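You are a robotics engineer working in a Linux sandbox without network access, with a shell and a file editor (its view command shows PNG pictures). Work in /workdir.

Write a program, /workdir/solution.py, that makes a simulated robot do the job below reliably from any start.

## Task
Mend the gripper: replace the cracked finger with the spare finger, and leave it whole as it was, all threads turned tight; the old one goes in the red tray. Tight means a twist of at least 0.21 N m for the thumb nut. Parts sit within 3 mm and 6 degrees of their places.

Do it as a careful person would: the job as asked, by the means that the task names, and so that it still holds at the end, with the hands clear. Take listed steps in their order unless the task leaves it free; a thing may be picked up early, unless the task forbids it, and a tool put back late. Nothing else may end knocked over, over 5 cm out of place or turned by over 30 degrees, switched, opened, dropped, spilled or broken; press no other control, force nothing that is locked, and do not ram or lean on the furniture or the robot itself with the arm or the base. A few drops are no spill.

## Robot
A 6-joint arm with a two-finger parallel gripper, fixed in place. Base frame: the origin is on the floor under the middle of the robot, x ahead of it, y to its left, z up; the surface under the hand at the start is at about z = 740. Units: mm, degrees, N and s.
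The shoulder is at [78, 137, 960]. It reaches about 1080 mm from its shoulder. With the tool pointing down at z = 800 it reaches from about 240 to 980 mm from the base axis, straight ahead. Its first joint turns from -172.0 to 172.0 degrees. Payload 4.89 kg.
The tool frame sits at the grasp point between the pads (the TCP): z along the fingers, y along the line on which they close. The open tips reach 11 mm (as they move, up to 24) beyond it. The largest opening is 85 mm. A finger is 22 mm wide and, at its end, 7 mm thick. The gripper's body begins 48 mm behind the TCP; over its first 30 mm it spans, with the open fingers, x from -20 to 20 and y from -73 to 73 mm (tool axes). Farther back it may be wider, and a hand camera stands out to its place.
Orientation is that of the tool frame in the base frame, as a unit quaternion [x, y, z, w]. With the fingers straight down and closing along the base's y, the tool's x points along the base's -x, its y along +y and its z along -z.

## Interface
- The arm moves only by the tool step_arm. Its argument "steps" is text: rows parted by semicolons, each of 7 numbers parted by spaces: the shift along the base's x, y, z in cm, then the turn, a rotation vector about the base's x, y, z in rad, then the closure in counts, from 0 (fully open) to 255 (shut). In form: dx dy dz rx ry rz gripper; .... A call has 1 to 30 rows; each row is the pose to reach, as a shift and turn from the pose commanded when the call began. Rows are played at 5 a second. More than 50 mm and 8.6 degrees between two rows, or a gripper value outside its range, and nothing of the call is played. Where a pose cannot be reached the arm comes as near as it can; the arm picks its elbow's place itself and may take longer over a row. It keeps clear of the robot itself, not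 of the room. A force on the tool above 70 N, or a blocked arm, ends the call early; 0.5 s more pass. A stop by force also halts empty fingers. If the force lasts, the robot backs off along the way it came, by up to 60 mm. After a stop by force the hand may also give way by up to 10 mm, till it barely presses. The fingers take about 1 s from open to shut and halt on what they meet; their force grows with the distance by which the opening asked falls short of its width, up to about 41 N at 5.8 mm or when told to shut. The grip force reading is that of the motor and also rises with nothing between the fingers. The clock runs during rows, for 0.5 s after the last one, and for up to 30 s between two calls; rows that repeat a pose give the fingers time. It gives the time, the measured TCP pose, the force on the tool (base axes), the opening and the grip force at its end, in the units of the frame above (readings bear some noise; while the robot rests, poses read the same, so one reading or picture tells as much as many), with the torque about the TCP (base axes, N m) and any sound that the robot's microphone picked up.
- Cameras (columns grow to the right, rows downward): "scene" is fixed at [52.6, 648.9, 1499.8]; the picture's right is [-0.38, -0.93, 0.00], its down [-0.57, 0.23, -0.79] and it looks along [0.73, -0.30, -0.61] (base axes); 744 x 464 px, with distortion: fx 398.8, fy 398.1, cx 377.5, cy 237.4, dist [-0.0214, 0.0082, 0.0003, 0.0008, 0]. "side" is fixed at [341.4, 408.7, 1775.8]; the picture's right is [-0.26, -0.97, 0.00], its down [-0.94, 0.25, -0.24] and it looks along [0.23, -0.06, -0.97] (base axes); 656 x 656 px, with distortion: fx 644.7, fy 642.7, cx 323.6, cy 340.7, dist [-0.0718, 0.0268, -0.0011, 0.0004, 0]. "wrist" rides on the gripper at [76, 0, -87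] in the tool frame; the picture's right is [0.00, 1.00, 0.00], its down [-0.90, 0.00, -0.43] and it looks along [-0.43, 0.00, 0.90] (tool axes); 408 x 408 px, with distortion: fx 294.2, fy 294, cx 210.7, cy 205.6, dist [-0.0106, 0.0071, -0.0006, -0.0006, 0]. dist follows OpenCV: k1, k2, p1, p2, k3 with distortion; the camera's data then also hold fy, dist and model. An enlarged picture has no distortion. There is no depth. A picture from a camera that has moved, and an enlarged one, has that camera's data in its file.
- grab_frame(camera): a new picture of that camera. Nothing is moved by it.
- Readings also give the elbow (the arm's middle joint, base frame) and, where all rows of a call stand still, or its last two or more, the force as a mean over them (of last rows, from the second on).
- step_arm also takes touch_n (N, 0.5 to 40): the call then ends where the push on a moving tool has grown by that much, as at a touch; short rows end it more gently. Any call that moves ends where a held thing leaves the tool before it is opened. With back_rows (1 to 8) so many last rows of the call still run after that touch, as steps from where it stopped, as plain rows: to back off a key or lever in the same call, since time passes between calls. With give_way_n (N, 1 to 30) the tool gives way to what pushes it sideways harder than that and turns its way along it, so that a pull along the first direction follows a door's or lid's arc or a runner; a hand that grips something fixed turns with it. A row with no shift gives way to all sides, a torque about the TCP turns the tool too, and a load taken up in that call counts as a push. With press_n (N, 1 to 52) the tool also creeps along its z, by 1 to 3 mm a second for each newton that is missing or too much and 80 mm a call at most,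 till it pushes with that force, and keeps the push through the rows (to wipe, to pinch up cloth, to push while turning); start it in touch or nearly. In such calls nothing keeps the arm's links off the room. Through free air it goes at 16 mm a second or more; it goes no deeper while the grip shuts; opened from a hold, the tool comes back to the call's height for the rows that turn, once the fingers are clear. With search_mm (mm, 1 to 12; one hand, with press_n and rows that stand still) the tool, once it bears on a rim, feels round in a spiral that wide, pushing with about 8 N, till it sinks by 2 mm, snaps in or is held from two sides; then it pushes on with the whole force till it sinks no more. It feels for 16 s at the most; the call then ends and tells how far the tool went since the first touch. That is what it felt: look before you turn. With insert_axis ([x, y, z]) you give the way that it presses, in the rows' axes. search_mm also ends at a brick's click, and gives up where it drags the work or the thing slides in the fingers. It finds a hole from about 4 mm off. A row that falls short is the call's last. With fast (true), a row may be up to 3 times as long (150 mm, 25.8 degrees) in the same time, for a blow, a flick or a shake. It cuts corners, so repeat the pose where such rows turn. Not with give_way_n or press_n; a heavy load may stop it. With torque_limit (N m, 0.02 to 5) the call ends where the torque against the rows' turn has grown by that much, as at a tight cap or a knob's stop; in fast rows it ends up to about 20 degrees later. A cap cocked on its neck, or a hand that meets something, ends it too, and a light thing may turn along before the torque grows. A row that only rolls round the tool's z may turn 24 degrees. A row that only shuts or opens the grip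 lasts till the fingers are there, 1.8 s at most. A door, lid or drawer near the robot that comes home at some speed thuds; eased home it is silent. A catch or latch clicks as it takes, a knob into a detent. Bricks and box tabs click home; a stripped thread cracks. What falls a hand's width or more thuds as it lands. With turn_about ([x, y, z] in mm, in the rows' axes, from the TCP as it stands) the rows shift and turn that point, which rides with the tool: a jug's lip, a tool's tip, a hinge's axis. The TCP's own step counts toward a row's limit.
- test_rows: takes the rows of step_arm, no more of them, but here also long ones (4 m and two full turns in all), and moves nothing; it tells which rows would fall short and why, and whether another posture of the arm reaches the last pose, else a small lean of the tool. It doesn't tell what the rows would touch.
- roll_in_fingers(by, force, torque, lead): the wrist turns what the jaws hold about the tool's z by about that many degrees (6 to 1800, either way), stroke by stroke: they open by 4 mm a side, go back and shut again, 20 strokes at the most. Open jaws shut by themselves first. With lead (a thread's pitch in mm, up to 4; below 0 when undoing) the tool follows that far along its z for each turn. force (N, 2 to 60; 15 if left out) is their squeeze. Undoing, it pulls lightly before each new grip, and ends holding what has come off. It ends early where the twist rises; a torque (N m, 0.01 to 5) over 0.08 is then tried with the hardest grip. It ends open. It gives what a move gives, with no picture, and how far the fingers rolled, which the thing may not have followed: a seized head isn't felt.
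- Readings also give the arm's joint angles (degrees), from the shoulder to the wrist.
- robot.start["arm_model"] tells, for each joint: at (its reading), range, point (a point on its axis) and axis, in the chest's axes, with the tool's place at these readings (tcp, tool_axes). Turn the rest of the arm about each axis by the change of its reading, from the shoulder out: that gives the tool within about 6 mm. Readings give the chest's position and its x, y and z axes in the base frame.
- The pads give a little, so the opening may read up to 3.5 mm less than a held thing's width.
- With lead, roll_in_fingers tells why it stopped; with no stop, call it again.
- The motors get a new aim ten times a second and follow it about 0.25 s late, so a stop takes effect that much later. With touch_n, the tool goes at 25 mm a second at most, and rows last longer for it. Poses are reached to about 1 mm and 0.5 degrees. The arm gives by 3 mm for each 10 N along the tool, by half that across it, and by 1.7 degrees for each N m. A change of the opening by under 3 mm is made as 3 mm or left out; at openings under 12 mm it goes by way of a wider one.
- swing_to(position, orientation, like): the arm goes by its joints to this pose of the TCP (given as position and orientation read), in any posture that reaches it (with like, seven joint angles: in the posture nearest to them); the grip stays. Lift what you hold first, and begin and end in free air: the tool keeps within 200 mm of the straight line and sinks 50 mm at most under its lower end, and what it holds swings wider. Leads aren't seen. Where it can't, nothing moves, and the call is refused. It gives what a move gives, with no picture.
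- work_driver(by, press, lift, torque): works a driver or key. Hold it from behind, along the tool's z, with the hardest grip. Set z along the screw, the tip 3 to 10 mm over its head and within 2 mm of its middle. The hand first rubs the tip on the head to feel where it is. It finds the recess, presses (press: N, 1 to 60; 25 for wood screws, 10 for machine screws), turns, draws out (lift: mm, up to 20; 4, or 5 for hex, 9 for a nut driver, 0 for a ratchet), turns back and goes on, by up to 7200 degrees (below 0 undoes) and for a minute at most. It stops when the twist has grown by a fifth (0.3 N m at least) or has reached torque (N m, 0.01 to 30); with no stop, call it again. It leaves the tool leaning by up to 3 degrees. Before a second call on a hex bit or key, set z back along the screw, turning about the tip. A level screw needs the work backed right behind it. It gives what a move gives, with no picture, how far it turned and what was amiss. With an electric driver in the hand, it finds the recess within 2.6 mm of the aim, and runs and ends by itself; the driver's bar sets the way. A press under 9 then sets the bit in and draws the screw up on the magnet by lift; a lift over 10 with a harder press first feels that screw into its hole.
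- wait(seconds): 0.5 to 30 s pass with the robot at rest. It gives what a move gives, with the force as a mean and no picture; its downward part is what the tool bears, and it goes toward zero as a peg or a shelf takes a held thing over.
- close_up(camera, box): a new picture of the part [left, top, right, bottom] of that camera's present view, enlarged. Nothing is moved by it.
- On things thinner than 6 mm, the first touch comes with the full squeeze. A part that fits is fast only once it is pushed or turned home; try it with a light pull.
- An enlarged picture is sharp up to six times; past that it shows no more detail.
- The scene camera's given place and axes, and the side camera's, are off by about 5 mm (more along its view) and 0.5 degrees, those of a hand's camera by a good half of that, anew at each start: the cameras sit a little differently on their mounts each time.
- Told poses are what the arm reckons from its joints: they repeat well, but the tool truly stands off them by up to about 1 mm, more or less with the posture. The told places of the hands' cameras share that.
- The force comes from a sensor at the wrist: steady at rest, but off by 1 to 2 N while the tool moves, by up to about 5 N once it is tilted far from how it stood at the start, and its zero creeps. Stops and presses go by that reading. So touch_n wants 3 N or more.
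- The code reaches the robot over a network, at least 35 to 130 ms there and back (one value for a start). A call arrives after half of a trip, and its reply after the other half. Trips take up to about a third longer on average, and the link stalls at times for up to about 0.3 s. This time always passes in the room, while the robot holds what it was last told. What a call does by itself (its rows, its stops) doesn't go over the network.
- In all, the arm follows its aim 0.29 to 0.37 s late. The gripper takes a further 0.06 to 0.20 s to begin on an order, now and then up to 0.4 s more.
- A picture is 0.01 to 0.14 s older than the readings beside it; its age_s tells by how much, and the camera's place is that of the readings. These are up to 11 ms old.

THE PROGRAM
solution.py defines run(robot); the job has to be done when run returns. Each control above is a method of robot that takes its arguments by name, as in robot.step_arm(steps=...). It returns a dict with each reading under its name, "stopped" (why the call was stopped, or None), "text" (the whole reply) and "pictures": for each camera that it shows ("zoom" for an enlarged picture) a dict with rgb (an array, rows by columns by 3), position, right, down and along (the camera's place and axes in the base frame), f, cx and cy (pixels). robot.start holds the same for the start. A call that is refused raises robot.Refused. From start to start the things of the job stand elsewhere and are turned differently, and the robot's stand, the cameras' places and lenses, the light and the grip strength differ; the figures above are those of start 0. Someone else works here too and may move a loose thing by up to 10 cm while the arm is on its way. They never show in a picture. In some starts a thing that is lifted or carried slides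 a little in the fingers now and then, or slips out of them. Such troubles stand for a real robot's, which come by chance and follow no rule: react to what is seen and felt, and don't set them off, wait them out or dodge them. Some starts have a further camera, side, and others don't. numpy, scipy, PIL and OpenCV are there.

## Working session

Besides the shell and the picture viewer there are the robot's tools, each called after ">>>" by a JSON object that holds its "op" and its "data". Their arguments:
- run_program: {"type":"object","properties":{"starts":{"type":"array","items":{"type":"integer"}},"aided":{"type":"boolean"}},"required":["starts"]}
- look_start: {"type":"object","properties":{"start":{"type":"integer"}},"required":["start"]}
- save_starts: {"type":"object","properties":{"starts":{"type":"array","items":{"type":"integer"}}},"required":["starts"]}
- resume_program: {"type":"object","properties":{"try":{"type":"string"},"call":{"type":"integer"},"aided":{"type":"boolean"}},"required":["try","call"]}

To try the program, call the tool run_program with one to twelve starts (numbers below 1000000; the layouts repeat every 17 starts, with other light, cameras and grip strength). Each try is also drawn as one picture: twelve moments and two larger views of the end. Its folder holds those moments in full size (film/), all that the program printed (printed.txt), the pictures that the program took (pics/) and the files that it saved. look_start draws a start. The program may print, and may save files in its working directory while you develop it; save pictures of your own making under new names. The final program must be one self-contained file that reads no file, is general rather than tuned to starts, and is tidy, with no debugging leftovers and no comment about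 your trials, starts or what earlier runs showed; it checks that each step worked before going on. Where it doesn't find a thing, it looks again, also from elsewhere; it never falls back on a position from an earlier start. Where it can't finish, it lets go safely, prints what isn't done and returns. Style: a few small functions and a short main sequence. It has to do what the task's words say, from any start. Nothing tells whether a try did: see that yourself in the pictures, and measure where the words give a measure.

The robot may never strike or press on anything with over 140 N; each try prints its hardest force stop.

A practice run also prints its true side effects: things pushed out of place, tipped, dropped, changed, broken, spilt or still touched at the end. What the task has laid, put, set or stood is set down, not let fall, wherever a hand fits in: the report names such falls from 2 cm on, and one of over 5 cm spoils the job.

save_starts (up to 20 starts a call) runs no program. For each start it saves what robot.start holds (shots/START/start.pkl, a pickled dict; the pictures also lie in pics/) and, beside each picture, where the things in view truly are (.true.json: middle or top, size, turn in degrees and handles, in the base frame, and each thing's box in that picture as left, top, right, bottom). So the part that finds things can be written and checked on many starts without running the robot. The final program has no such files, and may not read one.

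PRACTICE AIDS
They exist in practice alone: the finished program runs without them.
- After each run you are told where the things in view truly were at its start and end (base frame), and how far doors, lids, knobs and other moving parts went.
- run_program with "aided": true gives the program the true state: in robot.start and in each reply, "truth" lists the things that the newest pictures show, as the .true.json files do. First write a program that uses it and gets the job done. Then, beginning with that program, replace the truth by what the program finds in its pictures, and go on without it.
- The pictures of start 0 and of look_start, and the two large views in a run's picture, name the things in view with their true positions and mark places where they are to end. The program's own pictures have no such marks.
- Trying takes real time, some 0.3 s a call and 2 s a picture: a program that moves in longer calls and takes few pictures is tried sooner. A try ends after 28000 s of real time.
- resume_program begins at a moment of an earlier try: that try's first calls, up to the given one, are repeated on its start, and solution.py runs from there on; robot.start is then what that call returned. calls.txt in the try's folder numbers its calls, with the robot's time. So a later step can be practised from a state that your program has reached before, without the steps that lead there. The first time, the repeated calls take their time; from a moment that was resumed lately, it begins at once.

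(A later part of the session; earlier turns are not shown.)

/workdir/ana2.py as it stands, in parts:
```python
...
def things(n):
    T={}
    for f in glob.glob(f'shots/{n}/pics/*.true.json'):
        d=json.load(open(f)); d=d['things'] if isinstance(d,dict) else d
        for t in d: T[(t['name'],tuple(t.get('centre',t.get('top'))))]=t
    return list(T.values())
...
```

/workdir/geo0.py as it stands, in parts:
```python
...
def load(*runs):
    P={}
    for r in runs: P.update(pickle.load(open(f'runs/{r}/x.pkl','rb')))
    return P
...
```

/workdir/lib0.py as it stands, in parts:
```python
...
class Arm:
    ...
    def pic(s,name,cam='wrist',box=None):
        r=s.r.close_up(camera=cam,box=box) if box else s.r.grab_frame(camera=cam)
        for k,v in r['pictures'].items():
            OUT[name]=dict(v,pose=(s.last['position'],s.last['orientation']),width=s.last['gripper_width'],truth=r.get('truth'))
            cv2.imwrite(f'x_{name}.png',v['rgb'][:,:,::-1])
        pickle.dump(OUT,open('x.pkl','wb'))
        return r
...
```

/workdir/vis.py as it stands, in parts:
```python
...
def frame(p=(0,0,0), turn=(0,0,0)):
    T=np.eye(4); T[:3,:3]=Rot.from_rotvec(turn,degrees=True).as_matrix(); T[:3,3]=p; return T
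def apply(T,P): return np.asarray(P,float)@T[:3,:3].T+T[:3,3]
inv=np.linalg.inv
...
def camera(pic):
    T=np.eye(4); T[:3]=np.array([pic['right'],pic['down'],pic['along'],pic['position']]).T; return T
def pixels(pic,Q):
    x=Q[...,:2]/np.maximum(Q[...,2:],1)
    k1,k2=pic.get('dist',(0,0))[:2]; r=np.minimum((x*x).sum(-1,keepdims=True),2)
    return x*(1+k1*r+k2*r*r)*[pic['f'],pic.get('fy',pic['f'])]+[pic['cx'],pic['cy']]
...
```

View /workdir/v/a.png

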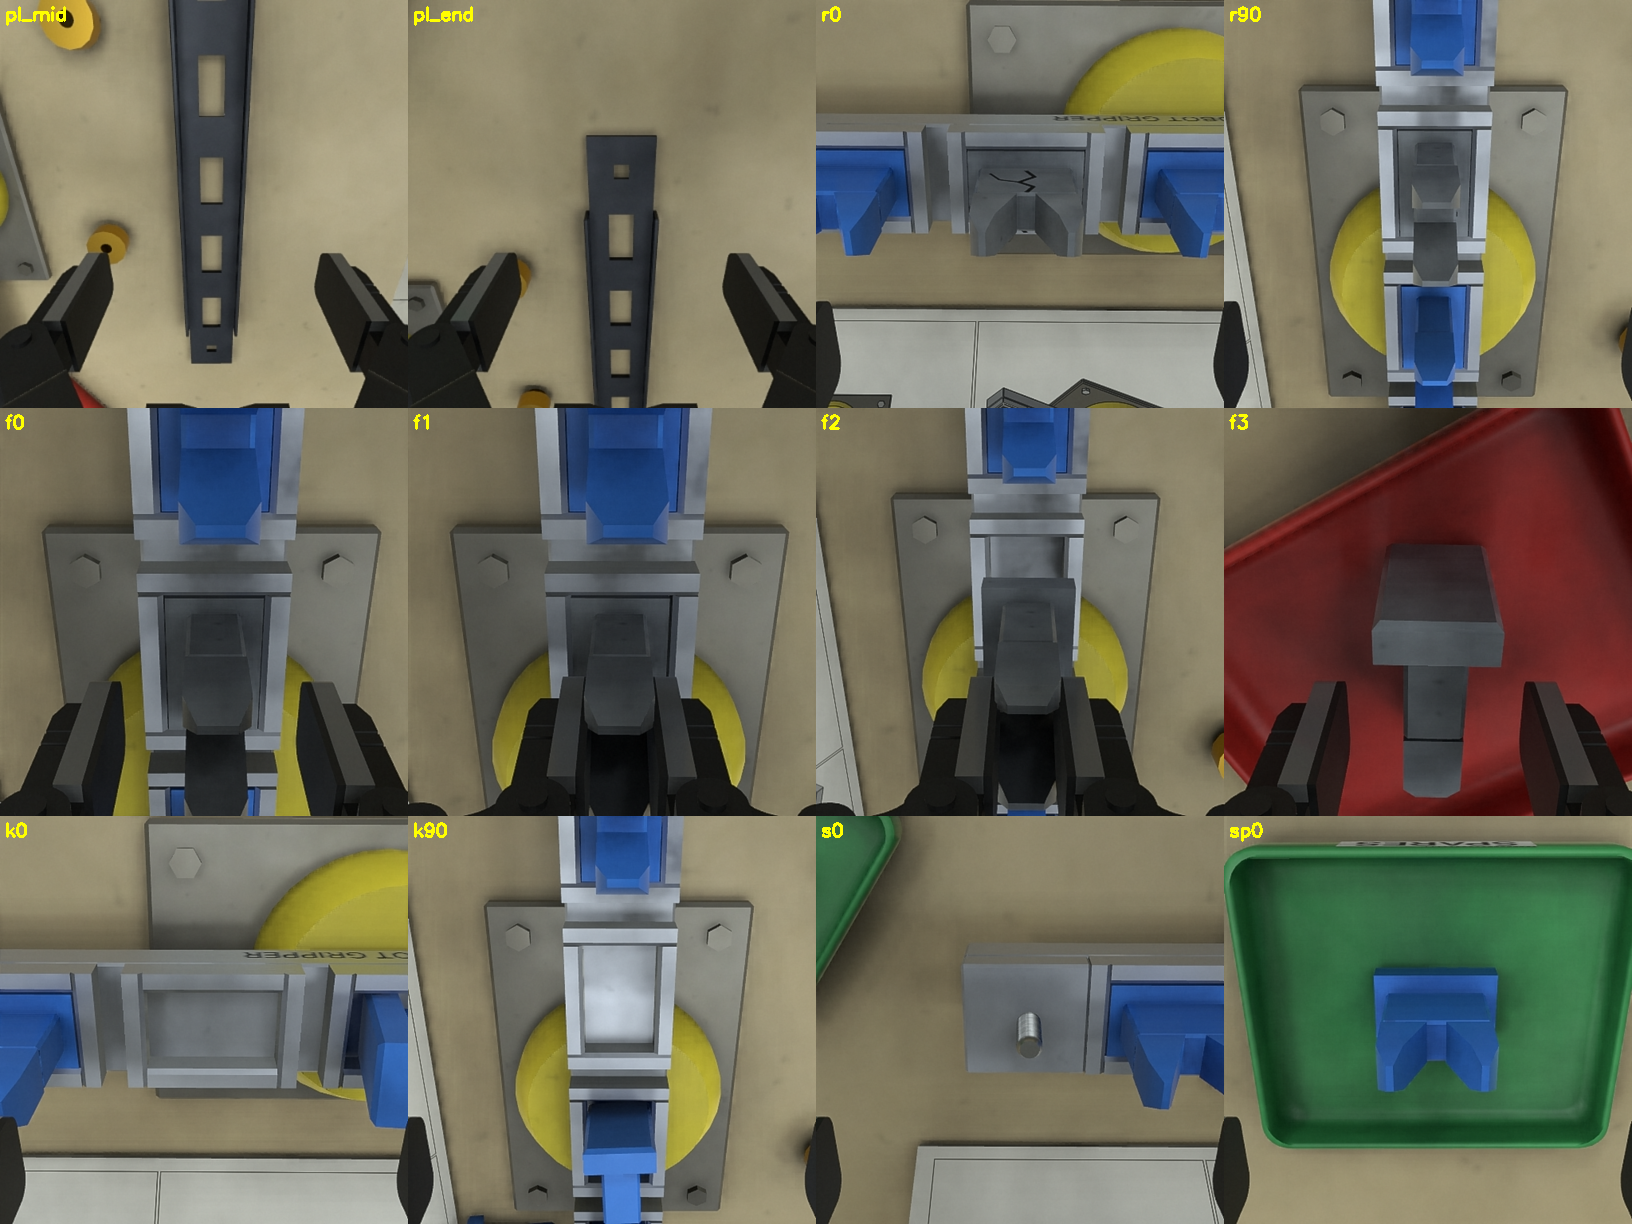

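```bash
cd /workdir; python - <<'E'
from ana2 import *
for n in [15,16,32,33,5000,5001,5002,5003,5004,5005,5006,5007,5008,5009,5010,5011,5012,5013,5014,5015,5016]:
    s=pickle.load(open(f'shots/{n}/start.pkl','rb')); T=things(n)
    g=lambda name:[t for t in T if t['name']==name][0]
    try:
        p=g('keeper plate'); c=np.array(p['centre'][:2]); a=np.radians(p['yaw']); u=np.array([np.cos(a),np.sin(a)]); v=np.array([-u[1],u[0]])
        loc=lambda t:np.array([(np.array(t.get('centre',t.get('top'))[:2])-c)@u,(np.array(t.get('centre',t.get('top'))[:2])-c)@v,(t['yaw']-p['yaw']+90)%180-90])
        print(n,n%17,c,p['yaw'],'spare',loc(g('spare finger')),'red',loc(g('red tray')),'start',np.array(s['position']),np.array(s['joint angles']), s['orientation'])
    except IndexError: print(n,n%17,[t['name'] for t in T],s['position'])
print(s['arm_model'])
ims=[]
for n in list(range(0,32)):
    s=pickle.load(open(f'shots/{n}/start.pkl','rb')); ims.append(cv2.resize(s['pictures']['wrist']['rgb'][:,:,::-1],(204,204),interpolation=cv2.INTER_AREA))
cv2.imwrite('v/a.png',np.vstack([np.hstack(ims[i:i+8]) for i in range(0,32,8)]))
E
```

```text
15 15 ['blue finger', 'blue finger', 'blue finger', 'spare finger', 'blue finger', 'keeper plate', 'thumb nut', 'thumb nut', 'cracked finger'] [310.3, 346.0, 1079.0]
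16 16 [640. 300.] -90.0 spare [265. -98. -26.] red [-220.   74.   -6.] start [ 417.  253. 1078.] [ 18. -10.   0. 108.  99.  90.  18.] [0.0, 1.0, 0.0, 0.001]
32 15 ['blue finger', 'blue finger', 'blue finger', 'spare finger', 'blue finger', 'keeper plate', 'thumb nut', 'thumb nut', 'cracked finger', 'green tray'] [544.6, -132.8, 1123.2]
33 16 [640. 300.] -90.0 spare [265. -98. -26.] red [-220.   74.   -6.] start [ 614.   -3. 1043.] [-14.   8.   0.  96. 104.  90. -14.] [0.0, 1.0, 0.0, 0.001]
5000 2 [640. 300.] -90.0 spare [ 259. -102.  -21.] red [-247.   32.  -16.] start [ 587. -167. 1080.] [-32.   7.   0.  92.  99.  90. -32.] [0.0, 1.0, 0.001, -0.001]
5001 3 [640. 450.] -90.0 spare [215. -71.  -8.] red [-272.  -30.   -3.] start [ 579.  269. 1058.] [ 14.  12.   0.  90. 101.  90.  14.] [0.0, 1.0, 0.0, 0.0]
5002 4 [640. 350.] -90.0 spare [278. 110. -33.] red [-193.  -95.    4.] start [ 238.  446. 1046.] [ 52.  -2.   0. 107. 104.  90.  52.] [-0.001, 1.0, 0.0, 0.0]
5003 5 [740. 400.] -90.0 spare [287. -74.   5.] red [-235.   25.   66.] start [ 525.  197. 1098.] [ 8. -0.  0. 97. 97. 90.  8.] [0.001, 1.0, 0.0, -0.001]
5004 6 [640. 400.] -90.0 spare [ 168. -101.  -21.] red [-256.   23.  -15.] start [ 119.  614. 1039.] [ 72.  16.   0.  86. 103.  90.  72.] [0.0, 1.0, -0.001, 0.0]
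5005 7 [690. 450.] -90.0 spare [308.  47. -29.] red [-155. -103.   52.] start [ 554.  -54. 1026.] [-22.   1.   0. 107. 107.  90. -22.] [0.0, 1.0, 0.0, 0.0]
5006 8 [ 700. -559.] -135.0 spare [268.  26.  26.] red [-212.   -4.   18.] start [ 265. -414. 1057.] [-80.  -6.   0. 108. 102.  90. -80.] [0.0, 1.0, 0.0, 0.0]
5007 9 [740. 350.] -90.0 spare [ 305. -108.    6.] red [-214.   12.   34.] start [ 464.  258. 1103.] [ 16.  -4.   0. 100.  96.  90.  16.] [-0.001, 1.0, -0.001, 0.001]
5008 10 [690. 300.] -90.0 spare [293. -25. -36.] red [-225.  -12.  -53.] start [ 520.  208. 1032.] [  9.   2.   0. 105. 106.  90.   9.] [0.0, 1.0, 0.001, -0.001]
5009 11 [640. 250.] -90.0 spare [308. 130.  29.] red [-217.  -38.  -23.] start [ 357.  280. 1070.] [ 24. -14.   0. 113.  99.  90.  24.] [0.0, 1.0, 0.0, 0.001]
5010 12 [740. 350.] -90.0 spare [225. -65.  38.] red [-221.  -77.   -2.] start [ 616.  141. 1049.] [  1.  10.   0.  93. 103.  90.   1.] [0.001, 1.0, 0.0, -0.001]
5011 13 [ 250. -640.] 180.0 spare [ 203. -125.   31.] red [-214.  -15.  -36.] start [ 409. -442. 1119.] [-65.   8.   0.  85.  93.  90. -65.] [0.0, 1.0, 0.0, 0.0]
5012 14 [640. 250.] -90.0 spare [296.  56.   7.] red [-259.   42.   70.] start [ 364.  478. 1063.] [ 44.   9.   0.  92. 101.  90.  44.] [-0.001, 1.0, 0.0, 0.0]
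5013 15 [640. 300.] -90.0 spare [ 235. -115.    2.] red [-195.   34.  -59.] start [ 539.  153. 1069.] [  2.   0.   0. 101. 101.  90.   2.] [0.0, 1.0, 0.001, 0.0]
5014 16 [640. 300.] -90.0 spare [265. -98. -26.] red [-220.   74.   -6.] start [ 392.  502. 1058.] [ 44.  14.   0.  87. 101.  90.  44.] [0.0, 1.0, 0.0, 0.0]
5015 0 [640. 350.] -90.0 spare [308. -51. -35.] red [-277.   -4.  -62.] start [ 250.  507. 1055.] [ 55.   6.   0.  97. 103.  90.  55.] [0.0, 1.0, -0.001, 0.001]
5016 1 [740. -50.] -90.0 spare [335.  41.  12.] red [-209.  -24.   56.] start [ 519. -349. 1036.] [-51.  11.   0.  94. 105.  90. -51.] [0.0, 1.0, 0.0, 0.0]
{'at': [-50.68, 10.98, 0.0, 93.61, 104.6, 90.01, -50.64], 'range': [[-170.0, 170.0], [-95.0, 112.0], [0.0, 0.0], [2.0, 164.0], [-66.0, 273.0], [-170.0, 170.0], [-175.0, 175.0]], 'point': [[60.0, 0.0, 0.0], [166.8, 87.4, 0.0], [166.8, 87.4, 0.0], [116.7, -58.2, 417.2], [357.1, -351.7, 318.5], [455.3, -271.2, 318.5], [518.7, -348.6, 218.5]], 'axis': [[0.0, 0.0, 1.0], [0.7737, 0.6336, 0.0], [0.0, 0.0, 0.0], [0.7737, 0.6336, 0.0], [-0.7737, -0.6336, 0.0], [-0.6336, 0.7737, -0.0003], [0.0001, -0.0003, -1.0]], 'slides': [False, False, False, False, False, False, False], 'tcp': [518.7, -348.6, 76.5], 'tool_axes': [[-1.0, 0.0008, -0.0001], [0.0008, 1.0, -0.0003], [0.0001, -0.0003, -1.0]]}
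```

View /workdir/v/a.png

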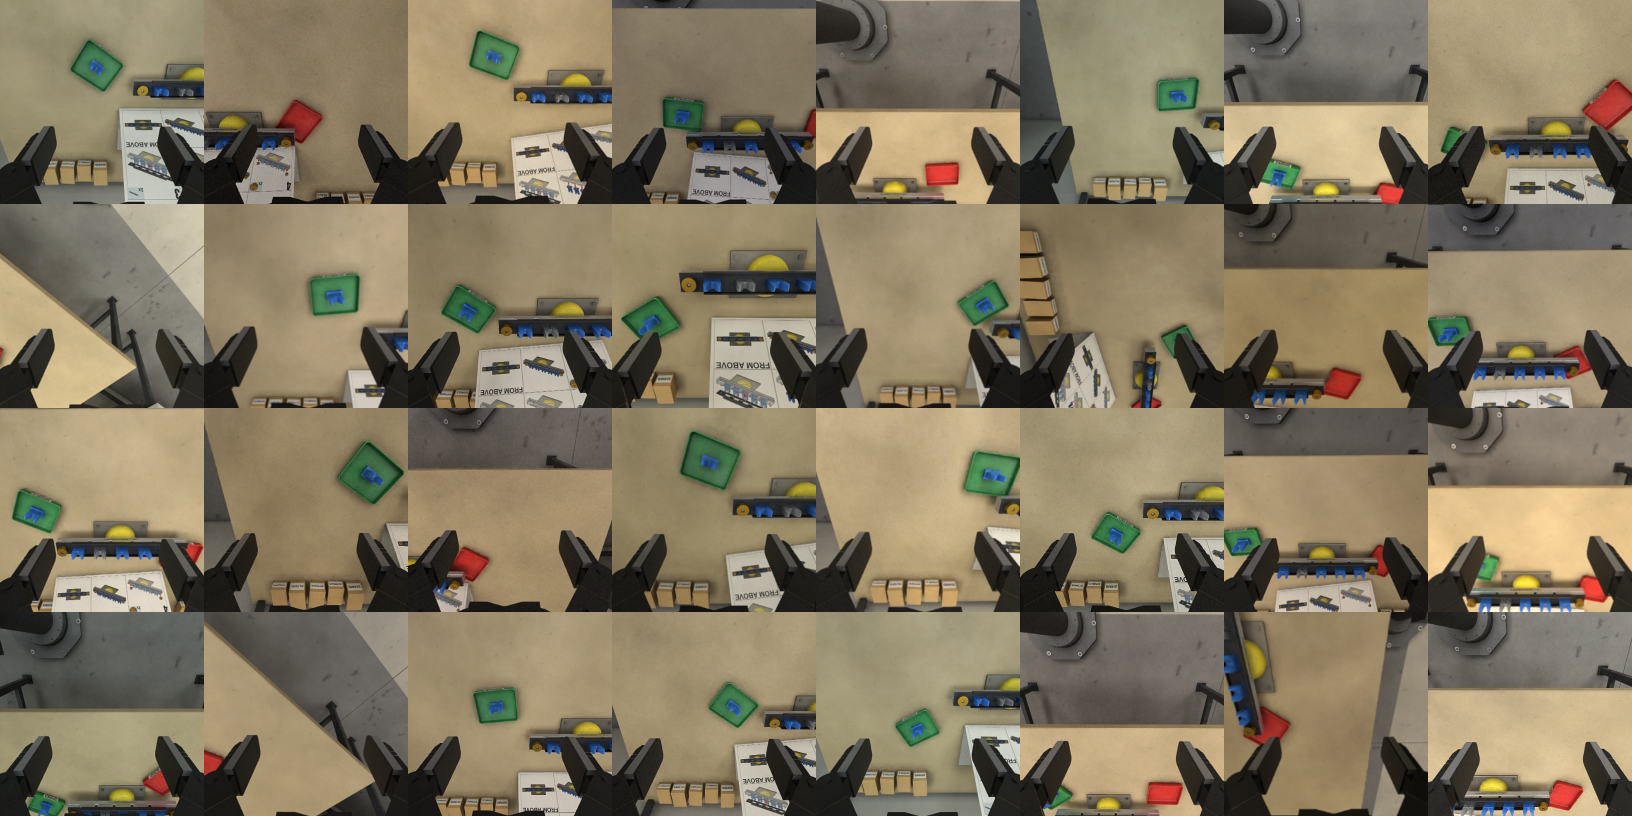

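```bash
cd /workdir; cat > ana3.py <<'E'
from ana2 import *
from vis import *
ims=[]
for n in range(17,34):
    s=pickle.load(open(f'shots/{n}/start.pkl','rb')); T=things(n)
    p=[t for t in T if t['name']=='keeper plate'][0]
    F=frame((*p['centre'][:2],740),(0,0,p['yaw']))
    xs,ys=np.meshgrid(np.arange(-400,400,2.),np.arange(300,-420,-2.))
    P=np.dstack([xs,ys,0*xs]); pic=s['pictures']['side']
    im=cv2.remap(pic['rgb'],pixels(pic,apply(inv(camera(pic))@F,P)).astype(np.float32),None,cv2.INTER_LINEAR)[:,:,::-1].copy()
    for x in range(-300,301,100): cv2.line(im,((x+400)//2,0),((x+400)//2,360),(255,255,0),1) if abs(x)>=200 else 0
    for y in (100,0,-200): cv2.line(im,(0,(300-y)//2),(400,(300-y)//2),(255,255,0),1)
    cv2.putText(im,str(n%17),(5,20),0,0.7,(0,255,255),2); ims.append(im)
ims+= [ims[0]*0]*3
cv2.imwrite('v/a.png',np.vstack([np.hstack(ims[i:i+5]) for i in range(0,20,5)]))
E
python ana3.py
```

```text
(no output)
```

View /workdir/v/a.png

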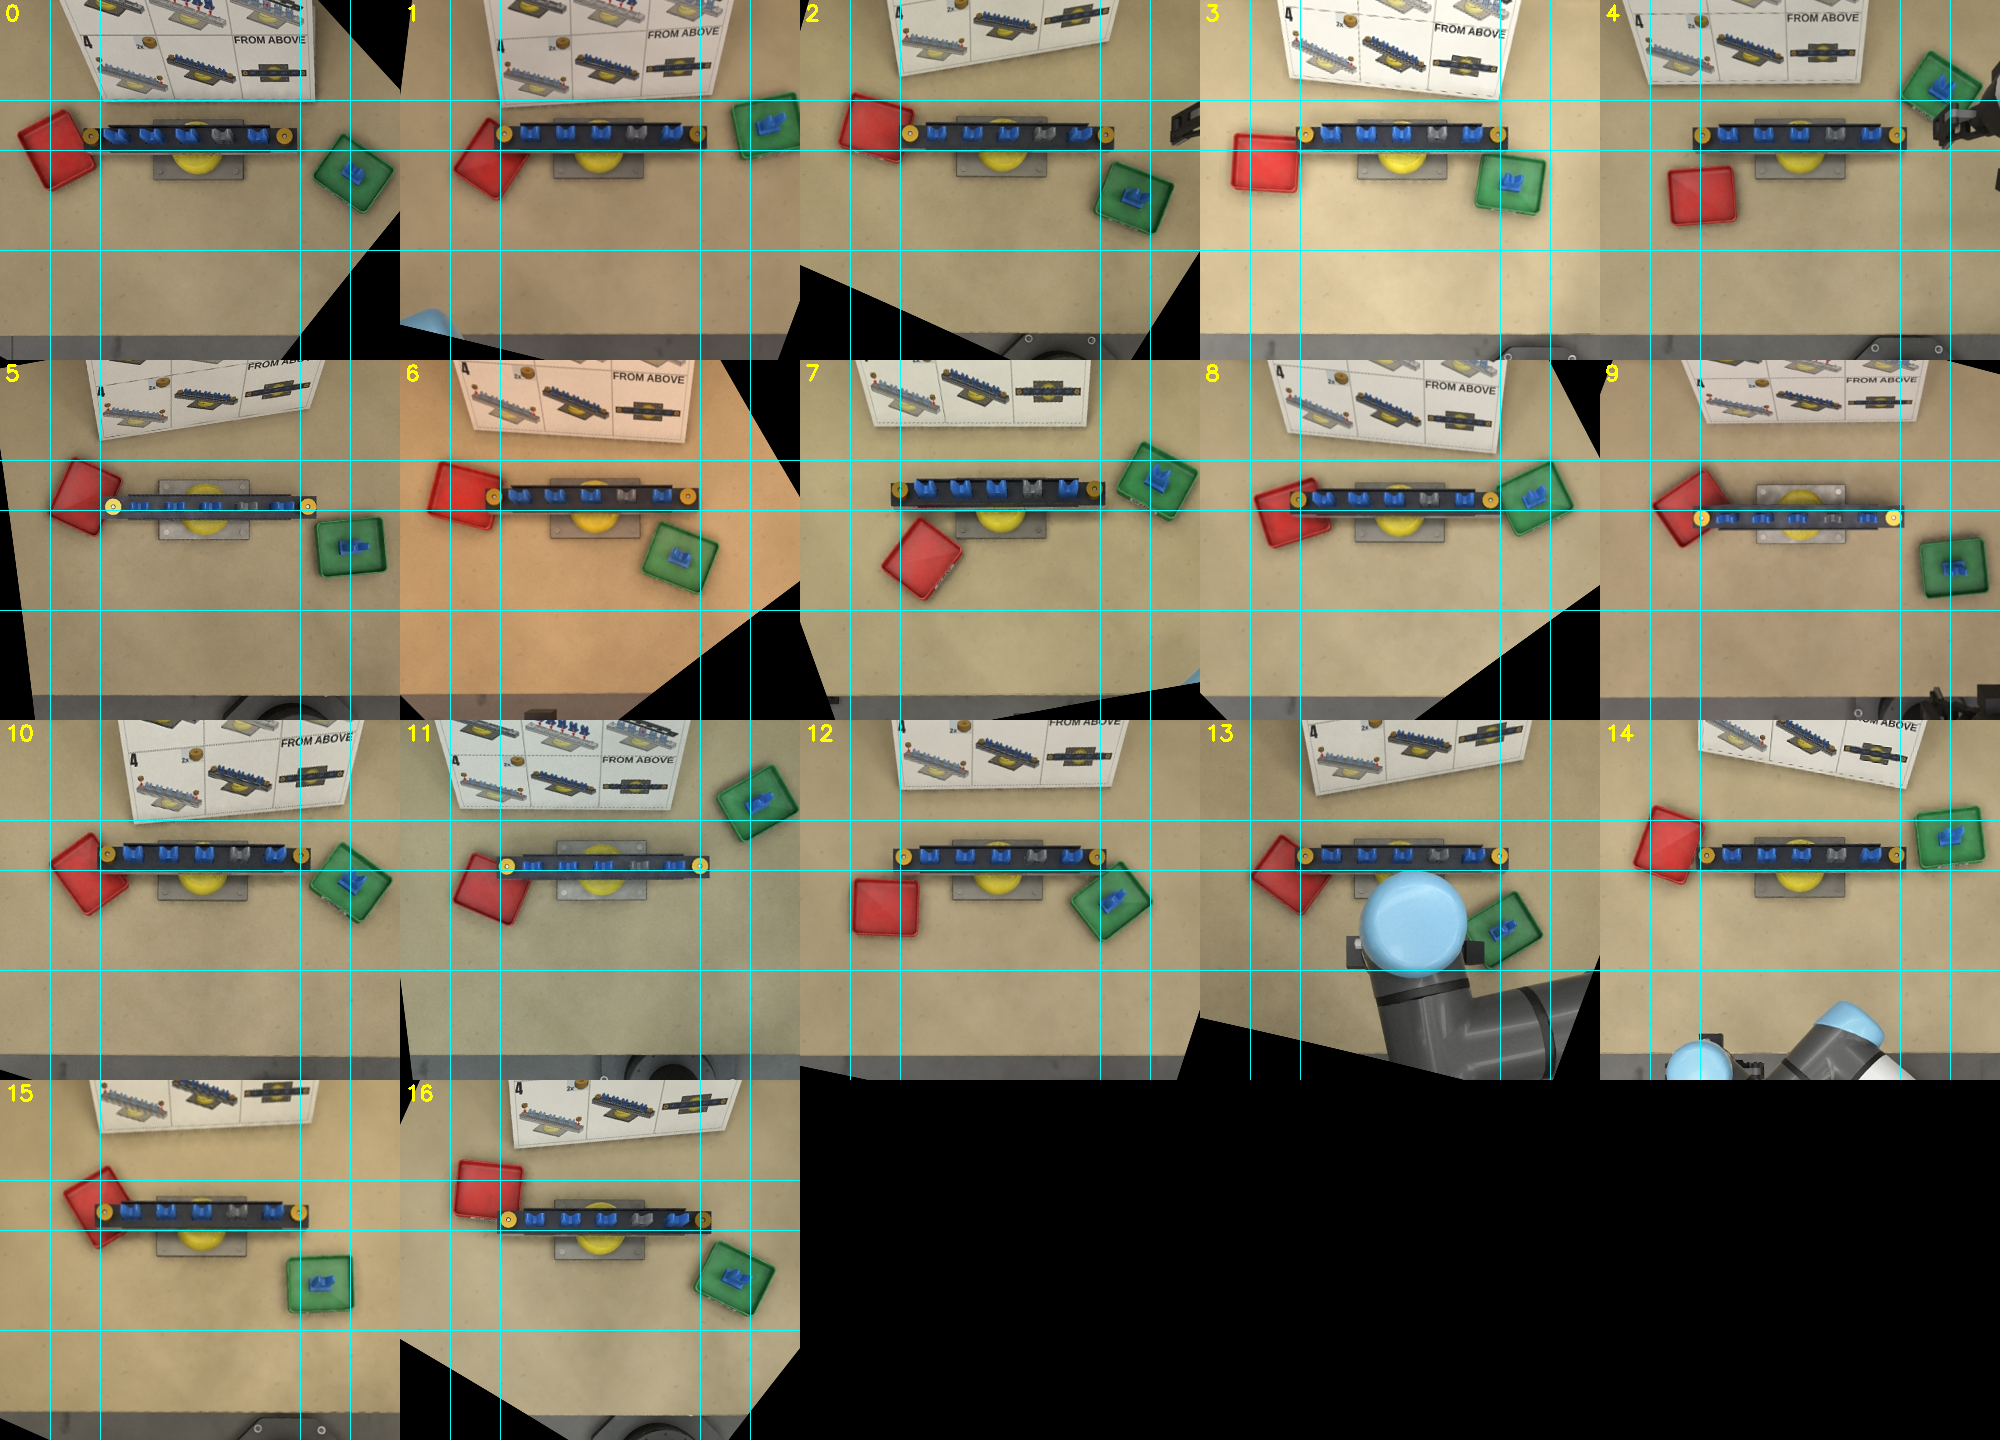

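```bash
mkdir -p /workdir/src; cd /workdir; cat > src/a_geometry.py <<'E'
"""Mend the gripper on the bench: swap its cracked finger for the spare one.

Poses are 4 x 4 matrices, in mm and degrees. Once the gripper's rail is found they are all
given in its frame: origin on the table under its middle, x along it, y away from the robot.
"""
from collections import namedtuple
from itertools import product

import cv2
import numpy as np
from numpy.linalg import inv, norm
from scipy.spatial import ConvexHull
from scipy.spatial.transform import Rotation

TABLE = 740                       # height of the table in the base frame
SLOTS = (-130, -65, 0, 65, 130)   # the fingers' places along the rail
STUDS = (-178, 178)               # the nuts' places along the rail
FINGER_SEAT, PLATE_SEAT, NUT_SEAT, TRAY_FLOOR = 52, 62, 66, 4
THREAD, PITCH = 7.8, 1.25         # a nut's travel on its stud, and its travel in one turn
CLEAR = 124                       # what is carried at this height passes over all the parts
LANE = -70                        # long moves run along this line, in front of the rail
SWING = 56                        # the hand may turn this far either way beside a finger
TIGHT = 0.36                      # N m, the twist that the nuts are given
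DOWN = np.diag([-1.0, 1.0, -1.0, 1.0])


class Trouble(Exception):
    """A step can't be completed."""


class Lost(Trouble):
    """A part is not in the fingers."""


# ---------------------------------------------------------------- geometry

def frame(shift=(0, 0, 0), turn=(0, 0, 0)):
    pose = np.eye(4)
    pose[:3, :3] = Rotation.from_rotvec(turn, degrees=True).as_matrix()
    pose[:3, 3] = shift
    return pose


def at(x=0, y=0, z=0, yaw=0):
    return frame((x, y, z), (0, 0, yaw))


def turn_of(pose):
    return Rotation.from_matrix(pose[:3, :3]).as_rotvec(degrees=True)


def yaw_of(pose):
    return np.degrees(np.arctan2(pose[1, 0], pose[0, 0]))


def tilt_of(pose):
    return np.degrees(np.arccos(np.clip(pose[2, 2], -1, 1)))


def wrap(angle):
    return (angle + 180) % 360 - 180


def apply(pose, points):
    return np.asarray(points, float) @ pose[:3, :3].T + pose[:3, 3]


def unit(vectors):
    return vectors / np.maximum(norm(vectors, axis=-1, keepdims=True), 1e-9)


def box(xs, ys, zs):
    return list(product(xs, ys, zs))


def disc(radius, zs, x=0):
    angles = np.linspace(0, 2 * np.pi, 40, endpoint=False)
    return [(x + radius * np.cos(a), radius * np.sin(a), z) for a in angles for z in zs]


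class Shape:
    """A union of convex solids, with points along its edges."""

    def __init__(self, solids, spacing=1.5):
        self.planes, edges = [], []
        for corners in map(np.array, solids):
            hull = ConvexHull(corners)
            self.planes.append(np.unique(hull.equations.round(6), axis=0))
            normals = hull.equations[:, :3]
            for (face, corner), other in np.ndenumerate(hull.neighbors):
                if other > face and normals[face] @ normals[other] < 0.9999:
                    a, b = corners[np.delete(hull.simplices[face], corner)]
                    count = max(1, round(norm(b - a) / spacing))
                    edges += [(a + (b - a) * (k + 0.5) / count, unit(b - a), normals[face], normals[other])
                              for k in range(count)]
        edges = np.array(edges).transpose(1, 0, 2)
        points, _, left, right = edges
        seam = np.minimum(self.distance(points + 0.05 * left - 0.02 * right),
                          self.distance(points + 0.05 * right - 0.02 * left)) < 0
        self.points, self.tangents, self.left, self.right = edges[:, ~seam]

    def distance(self, points):
        """About how far each point lies outside the shape; below zero inside."""
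        return np.min([(points @ p[:, :3].T + p[:, 3]).max(-1) for p in self.planes], axis=0)

    def hides(self, eye, points, limit=0.995):
        """Whether the shape meets the line of sight to each point, before that share of the way."""
        hidden = np.zeros(points.shape[:-1], bool)
        for planes in self.planes:
            slope = (points - eye) @ planes[:, :3].T + 1e-9
            share = -(planes[:, :3] @ eye + planes[:, 3]) / slope
            enter = np.where(slope < 0, share, 0).max(-1)
            hidden |= enter < np.where(slope > 0, share, limit).min(-1).clip(max=limit)
        return hidden

    def edges(self, eye, creases):
        """Points on the outline as seen from the eye, and the way outward at each."""
        sight = self.points - eye
        outward = unit(np.cross(self.tangents, sight))
        outward *= np.where((outward * (self.left + self.right)).sum(1) < 0, -1, 1)[:, None]
        seen = ((sight * self.left).sum(1) > 0) != ((sight * self.right).sum(1) > 0)
        seen[seen] = ~self.hides(eye, (self.points + 0.3 * outward)[seen], np.inf)
        if creases:
            seen |= ((self.left * self.right).sum(1) < 0.5) & ~self.hides(eye, self.points)
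        return self.points[seen], outward[seen]


def nut_solids(x=0):
    return [disc(14.72, (5.4, 18), x), disc(4.3, (17, 18.05), x), disc(6.5, (0, 6), x)]


def finger_solids():
    horns = [box((2.5 * s, 17 * s), (-7, 7), (33,)) + box((9.5 * s, 17 * s), (-7, 7), (50,))
             + box((12 * s, 13.6 * s), (-3.9, 3.9), (56,)) for s in (-1, 1)]
    return [box((-21, 21), (-13, 13), (0, 9.7)), box((-17, 17), (-7, 7), (9.7, 33))] + horns


def plate_solids():
    holes = sorted([(x, 4.7, 4.7) for x in STUDS] + [(x, 18.3, 8.4) for x in SLOTS])
    ends = [-200] + [x + s * length for x, length, _ in holes for s in (-1, 1)] + [200]
    bars = [box(span, (-21, 21), (0, 4)) for span in zip(ends[::2], ends[1::2])]
    sides = [box((x - length, x + length), (s * width, s * 21), (0, 4))
             for x, length, width in holes for s in (-1, 1)]
    return bars + sides + [box((-149, 149), (21 * s, 24 * s), (0, 14)) for s in (-1, 1)]


def tip_length(opening):
    """How far the finger tips stand out beyond the TCP at that opening."""
    return np.sqrt(57.15 ** 2 - (opening / 2 - 6.2) ** 2) - 33.15


def hand_solids(opening):
    half, tip = opening / 2, tip_length(opening)
    jaws = [box((-11, 11), (s * half, s * (half + 7)), (tip, tip - 37))
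            + box((-19, 19), (s * half, s * (half + 33)), (-48,)) for s in (-1, 1)]
    return jaws + [box((-20, 20), (-half - 33, half + 33), (-48, -78))]


CAMERA_HOUSING = box((20, 105), (-25, 25), (-68, -130))
BOTH_NUTS = Shape(nut_solids(STUDS[0]) + nut_solids(STUDS[1]))
OBSTACLES = Shape([box((-200, 200), (-22, 22), (30, PLATE_SEAT)),                    # rail
                   box((-182, 182), (-4, 4), (30, 82)),                              # studs
                   box((-147, 147), (-7, 7), (30, 108)),                             # fingers
                   box((-90, 90), (-60, 60), (0, 12)) + disc(45, (36,)),             # stand
                   box((-240, 240), (85, 400), (0,)) + box((-240, 240), (200, 400), (270,))],  # leaflet
                  spacing=100)
E
cat > src/b_vision.py <<'E'


# ---------------------------------------------------------------- seeing

def contrast(a, b):
    return (a - b) / (a + b + 30)


def ramp(values, low, high):
    return np.clip((values - low) / (high - low), 0, 1)


def blue(r, g, b):
    return ramp(contrast(b, r), 0.2, 0.34)


def brass(r, g, b):
    return ramp(contrast(g, b), 0.15, 0.25) * ramp(contrast(r, g), -0.08, 0)


def red(r, g, b):
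    return ramp(contrast(r, g), 0.22, 0.34) * ramp(contrast(g, b), 0.3, 0.2)


def grey(r, g, b):
    return ramp(contrast(r, b), 0.07, 0.03) * ramp(contrast(b, r), 0.3, 0.2) * ramp(contrast(g, r), 0.2, 0.12)


def dark(r, g, b):
    return grey(r, g, b) * ramp(r, 110, 80)


# hold: the TCP's height over the part's base; width: across the grip; opening: to come down over it
Part = namedtuple("Part", "name shape tone hold width opening")
NUT = Part("thumb nut", Shape(nut_solids()), brass, 27, 28.8, 46)
PLATE = Part("keeper plate", Shape(plate_solids(), 3), dark, 24.5, 48, 66)
SPARE = Part("spare finger", Shape(finger_solids()), blue, 39, 14, 36)
CRACKED = SPARE._replace(name="cracked finger", tone=grey)

GRID = np.dstack(np.meshgrid(np.arange(-480, 481, 2.0), np.arange(-400, 281, 2.0), [0.0]))


class View:
    """A picture and the pose of the camera that took it."""

    def __init__(self, picture, origin, mount=np.eye(4), tool=None, opening=85):
        axes = np.array([picture[key] for key in ("right", "down", "along", "position")]).T
        self.camera = inv(origin) @ np.vstack([axes, (0, 0, 0, 1)]) @ mount
        self.focal = np.array([picture["f"], picture.get("fy", picture["f"])])
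        self.centre = np.array([picture["cx"], picture["cy"]])
        self.distortion = picture.get("dist", (0, 0))[:2]
        self.image = cv2.GaussianBlur(picture["rgb"].astype(np.float32), (0, 0), 0.7)
        self.tool, self.opening = tool, opening
        self.hand = Shape(hand_solids(opening), 100)

    def project(self, local):
        """Pixels of points that are given in the camera's frame."""
        flat = local[..., :2] / np.maximum(local[..., 2:], 1)
        square = np.minimum((flat ** 2).sum(-1, keepdims=True), 2)
        return flat * (1 + square * (self.distortion[0] + square * self.distortion[1])) * self.focal + self.centre

    def pixels(self, points):
        return self.project(apply(inv(self.camera), points))

    def colours(self, pixels):
        return cv2.remap(self.image, pixels.astype(np.float32), None, cv2.INTER_LINEAR,
                         borderMode=cv2.BORDER_REPLICATE)

    def tone(self, tone, pixels):
        return tone(*np.moveaxis(self.colours(pixels), -1, 0))

    def shows(self, points):
        """Whether each point lies within the picture and not behind the hand."""
        pixels = self.pixels(points)
        shown = ((pixels > 2) & (pixels < np.array(self.image.shape[1::-1]) - 3)).all(-1)
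        if self.tool is not None:
            to_tool = inv(self.tool)
            shown[shown] = ~self.hand.hides(apply(to_tool, self.camera[:3, 3]), apply(to_tool, points[shown]))
        return shown

    def plan(self, tone, height):
        """Where the level of that height shows the tone, as a mask over GRID."""
        points = GRID + (0, 0, height)
        return (self.tone(tone, self.pixels(points)) > 0.5) & self.shows(points)

    def match(self, shape, tone, pose, reach, creases=False):
        """The shape's edge points, the image edge found across each, its normal, and whether it is distinct."""
        points, outward = shape.edges(apply(inv(pose), self.camera[:3, 3]), creases)
        shown = self.shows(apply(pose, points))
        points, outward = points[shown], outward[shown]
        if not len(points):
            return points, np.zeros((0, 2)), np.zeros((0, 2)), np.zeros(0, bool)
        pixels = self.pixels(apply(pose, points))
        normals = unit(self.pixels(apply(pose, points + 0.1 * outward)) - pixels)
        steps = np.arange(-reach - 2, reach + 3)
        lines = pixels[:, None] + normals[:, None] * steps[:, None]
        colours, tones = self.colours(lines), self.tone(tone, lines)
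        slope = norm(colours[:, 2:] - colours[:, :-2], axis=2)
        if reach > 4:
            slope = np.minimum(slope, 60) + 0.1 * slope + 80 * (tones[:, :-2] - tones[:, 2:])
        peak = slope[:, 1:-1].argmax(1) + 1
        before, best, after = (slope[np.arange(len(peak)), peak + k] for k in (-1, 0, 1))
        between = np.clip(0.5 * (before - after) / np.minimum(before - 2 * best + after, -1e-6), -1, 1)
        found = pixels + normals * (steps[peak + 1] + between)[:, None]
        return points, found, normals, (best > 10) & (best >= before) & (best >= after)

    def agreement(self, shape, tone, pose):
        """The share of the shape's outline that lies on edges of the picture."""
        points, found, _, distinct = self.match(shape, tone, pose, 5)
        close = norm(self.pixels(apply(pose, points)) - found, axis=1) < 1.5
        return (close & distinct).sum() / max(len(points), 40)


def fit(shape, tone, pose, views, slack, camera_slack=(0,) * 6, reaches=(16, 11, 7, 5, 3, 2)):
    """Shift and turn the pose, and the camera on its mount, till the shape's edges lie on those seen.

    The slacks give the errors to be expected: three shifts and three turns each.
    """
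    scale, change = np.r_[slack, camera_slack], np.zeros(12)
    free = np.eye(12)[scale > 0]

    def poses(change):
        shift, turn, camera_shift, camera_turn = (change * scale).reshape(4, 3)
        return pose @ frame(shift, turn), frame(camera_shift, camera_turn)

    def misses(change):
        moved, mount = poses(change)
        return np.concatenate([((view.project(apply(inv(view.camera @ mount) @ moved, points[good])) - found[good])
                                * normals[good]).sum(1) for view, (points, found, normals, good) in zip(views, matches)])

    for reach in reaches:
        moved, mount = poses(change)
        matches = [view.match(shape, tone, view.camera @ inv(view.camera @ mount) @ moved, reach, reach < 4)
                   for view in views]
        for softness in (reach / 2, reach / 3, reach / 4):
            miss = misses(change)
            slopes = np.array([misses(change + 1e-3 * axis) - miss for axis in free]) / 1e-3
            weighted = slopes / (1 + (miss / softness) ** 2)
            change = change - np.linalg.solve(weighted @ slopes.T + 8 * np.eye(len(free)),
                                              weighted @ miss + 8 * free @ change) @ free
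    return poses(change)


def best_fit(part, guesses, view, slack):
    """The pose of the part that agrees best with the view, or None if none agrees well."""
    best, most = None, 0.55
    for guess in guesses:
        pose, _ = fit(part.shape, part.tone, guess, [view], slack)
        agreement = view.agreement(part.shape, part.tone, pose)
        if agreement > most:
            best, most = pose, agreement
        if most > 0.85:
            break
    return best


def blobs(mask, least, most):
    """The places on GRID of each patch in the mask whose area lies in that range."""
    count, labels = cv2.connectedComponents(mask.astype(np.uint8))
    areas = 4 * np.bincount(labels.ravel())
    return [GRID[labels == k][:, :2] for k in range(1, count) if least < areas[k] < most]


def spot_rail(view):
    """Pose of the row of four blue fingers and one other between two nuts, and that other's place."""
    mask = blue(*np.moveaxis(view.image, -1, 0)) > 0.5
    _, _, stats, middles = cv2.connectedComponentsWithStats(mask.astype(np.uint8))
    middles = middles[1:][np.argsort(-stats[1:, cv2.CC_STAT_AREA])[:25]]
    if not len(middles):
        return None
    rays = np.c_[(middles - view.centre) / view.focal, np.ones(len(middles))] @ view.camera[:3, :3].T
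    eye, level = view.camera[:3, 3], FINGER_SEAT + 30
    seeds = eye + rays * (level - eye[2]) / rays[:, 2:]
    poses = [at(x, y, 0, yaw) @ at(-slot) for x, y, _ in seeds for yaw in range(0, 180, 2) for slot in SLOTS]

    def share(tone, places, half):
        patches = np.array([box((x - half, x, x + half), (-5, 0, 5), (level,)) for x in places])
        points = np.einsum("nij,mj->nmi", np.array(poses)[:, :3], np.c_[patches.reshape(-1, 3), np.ones(9 * len(places))])
        return (view.tone(tone, view.pixels(points)) * view.shows(points)).reshape(len(poses), -1, 9).mean(2)

    fingers, gaps, nuts = share(blue, SLOTS, 12), share(blue, np.add(SLOTS[1:], -32.5), 7), share(brass, STUDS, 8)
    scores = fingers.sum(1) - 2 * fingers.min(1) - gaps.sum(1) + 0.5 * nuts.sum(1)
    best = scores.argmax()
    pose, slot = poses[best], SLOTS[fingers[best].argmin()]
    if pose[:2, 1] @ pose[:2, 3] < 0:
        pose, slot = pose @ at(yaw=180), -slot
    return (pose, slot, scores[best]) if scores[best] > 0 else None
E
cat src/a_geometry.py src/b_vision.py > core.py
cat > t1.py <<'E'
from core import *
from ana2 import things
import pickle,glob,time,os
GR=None
for n in sorted(int(d) for d in os.listdir('shots') if d.isdigit()):
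    s=pickle.load(open(f'shots/{n}/start.pkl','rb')); T=things(n)
    p=[t for t in T if t['name']=='keeper plate'][0]; out=[]
    for k in ('scene','side','wrist'):
        t=time.time(); r=spot_rail(View(s['pictures'][k],at(z=TABLE)))
        out.append('%s none'%k if r is None else '%s s%.1f e%4.0f y%4.0f slot%4d'%(k,r[2],norm(r[0][:2,3]-p['centre'][:2]),wrap(yaw_of(r[0])-p['yaw']),r[1]))
    print(n,' | '.join(out),'%.1f'%(time.time()-t))
E
python -c "
from core import *
print(GRID.shape, len(NUT.shape.points),len(PLATE.shape.points),len(SPARE.shape.points))"; python t1.py
```

```text
(341, 481, 3) 720 1250 468
0 scene s5.0 e   9 y  -0 slot  65 | side s4.9 e   2 y  -0 slot  65 | wrist s1.5 e 245 y  -6 slot 130 0.3
1 scene s3.4 e  20 y   2 slot  65 | side s4.9 e   2 y  -2 slot  65 | wrist s2.2 e   9 y  -2 slot 130 0.1
2 scene s1.8 e   7 y   2 slot  65 | side s4.9 e   3 y  -0 slot  65 | wrist s3.1 e   7 y  -2 slot  65 0.1
3 scene s4.9 e  12 y  -2 slot  65 | side s4.9 e   6 y  -0 slot  65 | wrist s3.6 e   7 y  -0 slot  65 0.2
4 scene s4.8 e  17 y  -0 slot  65 | side s4.9 e   1 y  -2 slot  65 | wrist s0.5 e 116 y  24 slot 130 0.0
5 scene s1.9 e  16 y  -2 slot  65 | side s4.9 e   1 y  -0 slot  65 | wrist s1.0 e 312 y  90 slot -65 0.0
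6 scene s4.8 e   7 y  -0 slot  65 | side s4.9 e   2 y  -0 slot  65 | wrist s1.5 e 226 y -24 slot 130 0.0
7 scene s5.0 e   5 y   2 slot  65 | side s4.9 e   3 y  -0 slot  65 | wrist s3.7 e   4 y   2 slot  65 0.2
8 scene s3.1 e   9 y   1 slot  65 | side s4.9 e   5 y  -1 slot  65 | wrist none 0.0
9 scene s5.0 e  15 y   2 slot  65 | side s4.6 e   3 y  -0 slot  65 | wrist s1.4 e 281 y -36 slot 130 0.0
10 scene s4.6 e   6 y  -0 slot  65 | side s4.9 e   5 y  -0 slot  65 | wrist s3.1 e   6 y   2 slot  65 0.2
11 scene s4.3 e   4 y  -0 slot  65 | side s4.9 e   8 y  -2 slot  65 | wrist s3.2 e   9 y   2 slot  65 0.1
12 scene s5.0 e  11 y  -0 slot  65 | side s4.9 e   5 y  -0 slot  65 | wrist s1.8 e 146 y -42 slot  65 0.1
13 scene s5.0 e   4 y   0 slot  65 | side s4.9 e   3 y   0 slot  65 | wrist s1.4 e   9 y   0 slot  65 0.1
14 scene s4.7 e   6 y   2 slot  65 | side s4.9 e   5 y  -0 slot  65 | wrist s3.5 e   8 y  -2 slot 130 0.1
15 scene s2.7 e  13 y  -0 slot  65 | side s4.9 e  10 y  -2 slot  65 | wrist s4.5 e   7 y   2 slot  65 0.2
16 scene s5.0 e   3 y   2 slot  65 | side s4.9 e   5 y  -0 slot  65 | wrist s3.5 e   5 y   2 slot  65 0.3
17 scene s5.0 e   8 y   2 slot  65 | side s4.8 e   4 y  -0 slot  65 | wrist s1.0 e 447 y -54 slot 130 0.0
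18 scene s4.1 e   9 y  -0 slot  65 | side s4.9 e   4 y  -0 slot  65 | wrist s0.8 e 260 y  38 slot  65 0.1
19 scene s4.5 e   8 y  -0 slot  65 | side s4.9 e   6 y  -0 slot  65 | wrist s1.8 e 148 y -24 slot  65 0.1
20 scene s5.0 e  11 y   2 slot  65 | side s4.9 e   5 y  -0 slot  65 | wrist s1.3 e 314 y -50 slot 130 0.0
21 scene s5.0 e   8 y  -0 slot  65 | side s4.9 e   2 y  -2 slot  65 | wrist s1.8 e   8 y  -4 slot  65 0.1
22 scene s2.2 e  11 y  -0 slot  65 | side s4.8 e   7 y  -0 slot  65 | wrist s4.5 e   3 y   2 slot  65 0.2
23 scene s4.8 e  11 y   2 slot  65 | side s4.7 e  10 y  -0 slot  65 | wrist s5.0 e   6 y   2 slot  65 0.1
24 scene s4.9 e  12 y  -0 slot  65 | side s4.9 e   1 y  -2 slot  65 | wrist s3.8 e  29 y  -2 slot  65 0.1
25 scene s4.9 e  16 y  -1 slot  65 | side s4.9 e   4 y  -1 slot  65 | wrist none 0.0
26 scene s4.9 e  20 y  -0 slot  65 | side s4.8 e   7 y  -0 slot  65 | wrist s2.1 e   1 y  -0 slot  65 0.2
27 scene s4.8 e   9 y   2 slot  65 | side s4.9 e   6 y  -0 slot  65 | wrist s1.3 e  22 y  10 slot  65 0.1
28 scene s4.4 e   5 y  -0 slot  65 | side s4.9 e   1 y  -0 slot  65 | wrist s2.3 e 199 y  30 slot  65 0.1
29 scene s4.6 e  11 y  -0 slot  65 | side s4.9 e   6 y  -0 slot  65 | wrist s1.1 e 177 y   4 slot 130 0.1
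30 scene s4.5 e   6 y   0 slot  65 | side s4.9 e   4 y   0 slot  65 | wrist s3.4 e   2 y   0 slot 130 0.1
31 scene s4.4 e   5 y   2 slot  65 | side s4.9 e   5 y  -0 slot  65 | wrist s3.7 e   8 y   2 slot  65 0.1
32 scene s5.0 e  13 y   2 slot  65 | side s4.9 e   4 y  -2 slot  65 | wrist s1.0 e 400 y  12 slot 130 0.1
33 scene s4.7 e   8 y  -0 slot  65 | side s4.9 e   2 y  -0 slot  65 | wrist s1.3 e  20 y  10 slot  65 0.2
1005 scene s4.9 e   6 y   2 slot  65 | side s4.9 e   4 y  -0 slot  65 | wrist s1.5 e 179 y -38 slot  65 0.1
1008 scene s5.0 e  11 y  -2 slot  65 | side s4.9 e   3 y  -0 slot  65 | wrist s1.9 e  10 y  -4 slot  65 0.2
1018 scene s4.4 e   7 y   2 slot  65 | side s4.9 e   2 y  -0 slot  65 | wrist s2.3 e   5 y  -2 slot  65 0.1
5000 scene s5.0 e  10 y  -2 slot  65 | side s4.9 e   3 y  -0 slot  65 | wrist s1.0 e 436 y -34 slot 130 0.0
5001 scene s5.0 e   6 y   2 slot  65 | side s4.9 e   2 y  -0 slot  65 | wrist s2.0 e   4 y  -2 slot  65 0.1
5002 scene s4.9 e   3 y   2 slot  65 | side s4.7 e  10 y  -2 slot  65 | wrist s4.2 e   3 y   2 slot  65 0.1
5003 scene s5.0 e  12 y  -0 slot  65 | side s4.9 e   6 y  -0 slot  65 | wrist s2.3 e   9 y   2 slot  65 0.1
5004 scene s4.8 e  10 y   2 slot  65 | side s4.9 e   6 y  -2 slot  65 | wrist none 0.0
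5005 scene s5.0 e  12 y  -0 slot  65 | side s4.9 e   2 y  -2 slot  65 | wrist s0.9 e 463 y -32 slot 130 0.1
5006 scene s4.9 e  21 y   1 slot  65 | side s4.8 e  11 y   1 slot  65 | wrist s1.9 e 110 y  -5 slot   0 0.1
5007 scene s2.9 e  13 y  -0 slot  65 | side s4.9 e   4 y  -0 slot  65 | wrist s3.4 e  13 y  -0 slot  65 0.3
5008 scene s3.8 e   8 y  -0 slot  65 | side s4.8 e   4 y  -0 slot  65 | wrist s3.5 e   2 y  -2 slot  65 0.3
5009 scene s2.1 e  13 y  -2 slot  65 | side s4.9 e  11 y  -2 slot  65 | wrist s4.2 e   3 y   2 slot  65 0.3
5010 scene s2.6 e  12 y  -2 slot  65 | side s4.8 e   5 y   2 slot  65 | wrist s2.2 e   5 y   2 slot  65 0.2
5011 scene s4.9 e  10 y   0 slot  65 | side s4.9 e   3 y   0 slot  65 | wrist s2.5 e   4 y   4 slot 130 0.1
5012 scene s2.3 e  22 y   2 slot  65 | side s4.8 e   6 y  -0 slot  65 | wrist s2.5 e   1 y   4 slot 130 0.2
5013 scene s4.5 e   5 y   2 slot  65 | side s4.9 e   5 y  -0 slot  65 | wrist s3.2 e   8 y   2 slot  65 0.1
5014 scene s5.0 e   8 y   2 slot  65 | side s4.9 e   1 y  -0 slot  65 | wrist s2.5 e   8 y  -6 slot 130 0.1
5015 scene s4.4 e  12 y   2 slot  65 | side s4.9 e   8 y  -2 slot  65 | wrist s3.5 e   5 y  -0 slot 130 0.1
5016 scene s3.9 e   4 y   2 slot  65 | side s4.4 e   5 y  -0 slot  65 | wrist s1.5 e 270 y  12 slot 130 0.1
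900001 scene s4.9 e   3 y   2 slot  65 | side s4.2 e   1 y   2 slot  65 | wrist s3.9 e   4 y   2 slot  65 0.2
900002 scene s2.1 e  34 y  -2 slot  65 | side s4.9 e   6 y  -0 slot  65 | wrist s1.4 e 231 y -10 slot 130 0.0
900003 scene s4.9 e   5 y   2 slot  65 | side s4.9 e   3 y  -2 slot  65 | wrist none 0.0
```

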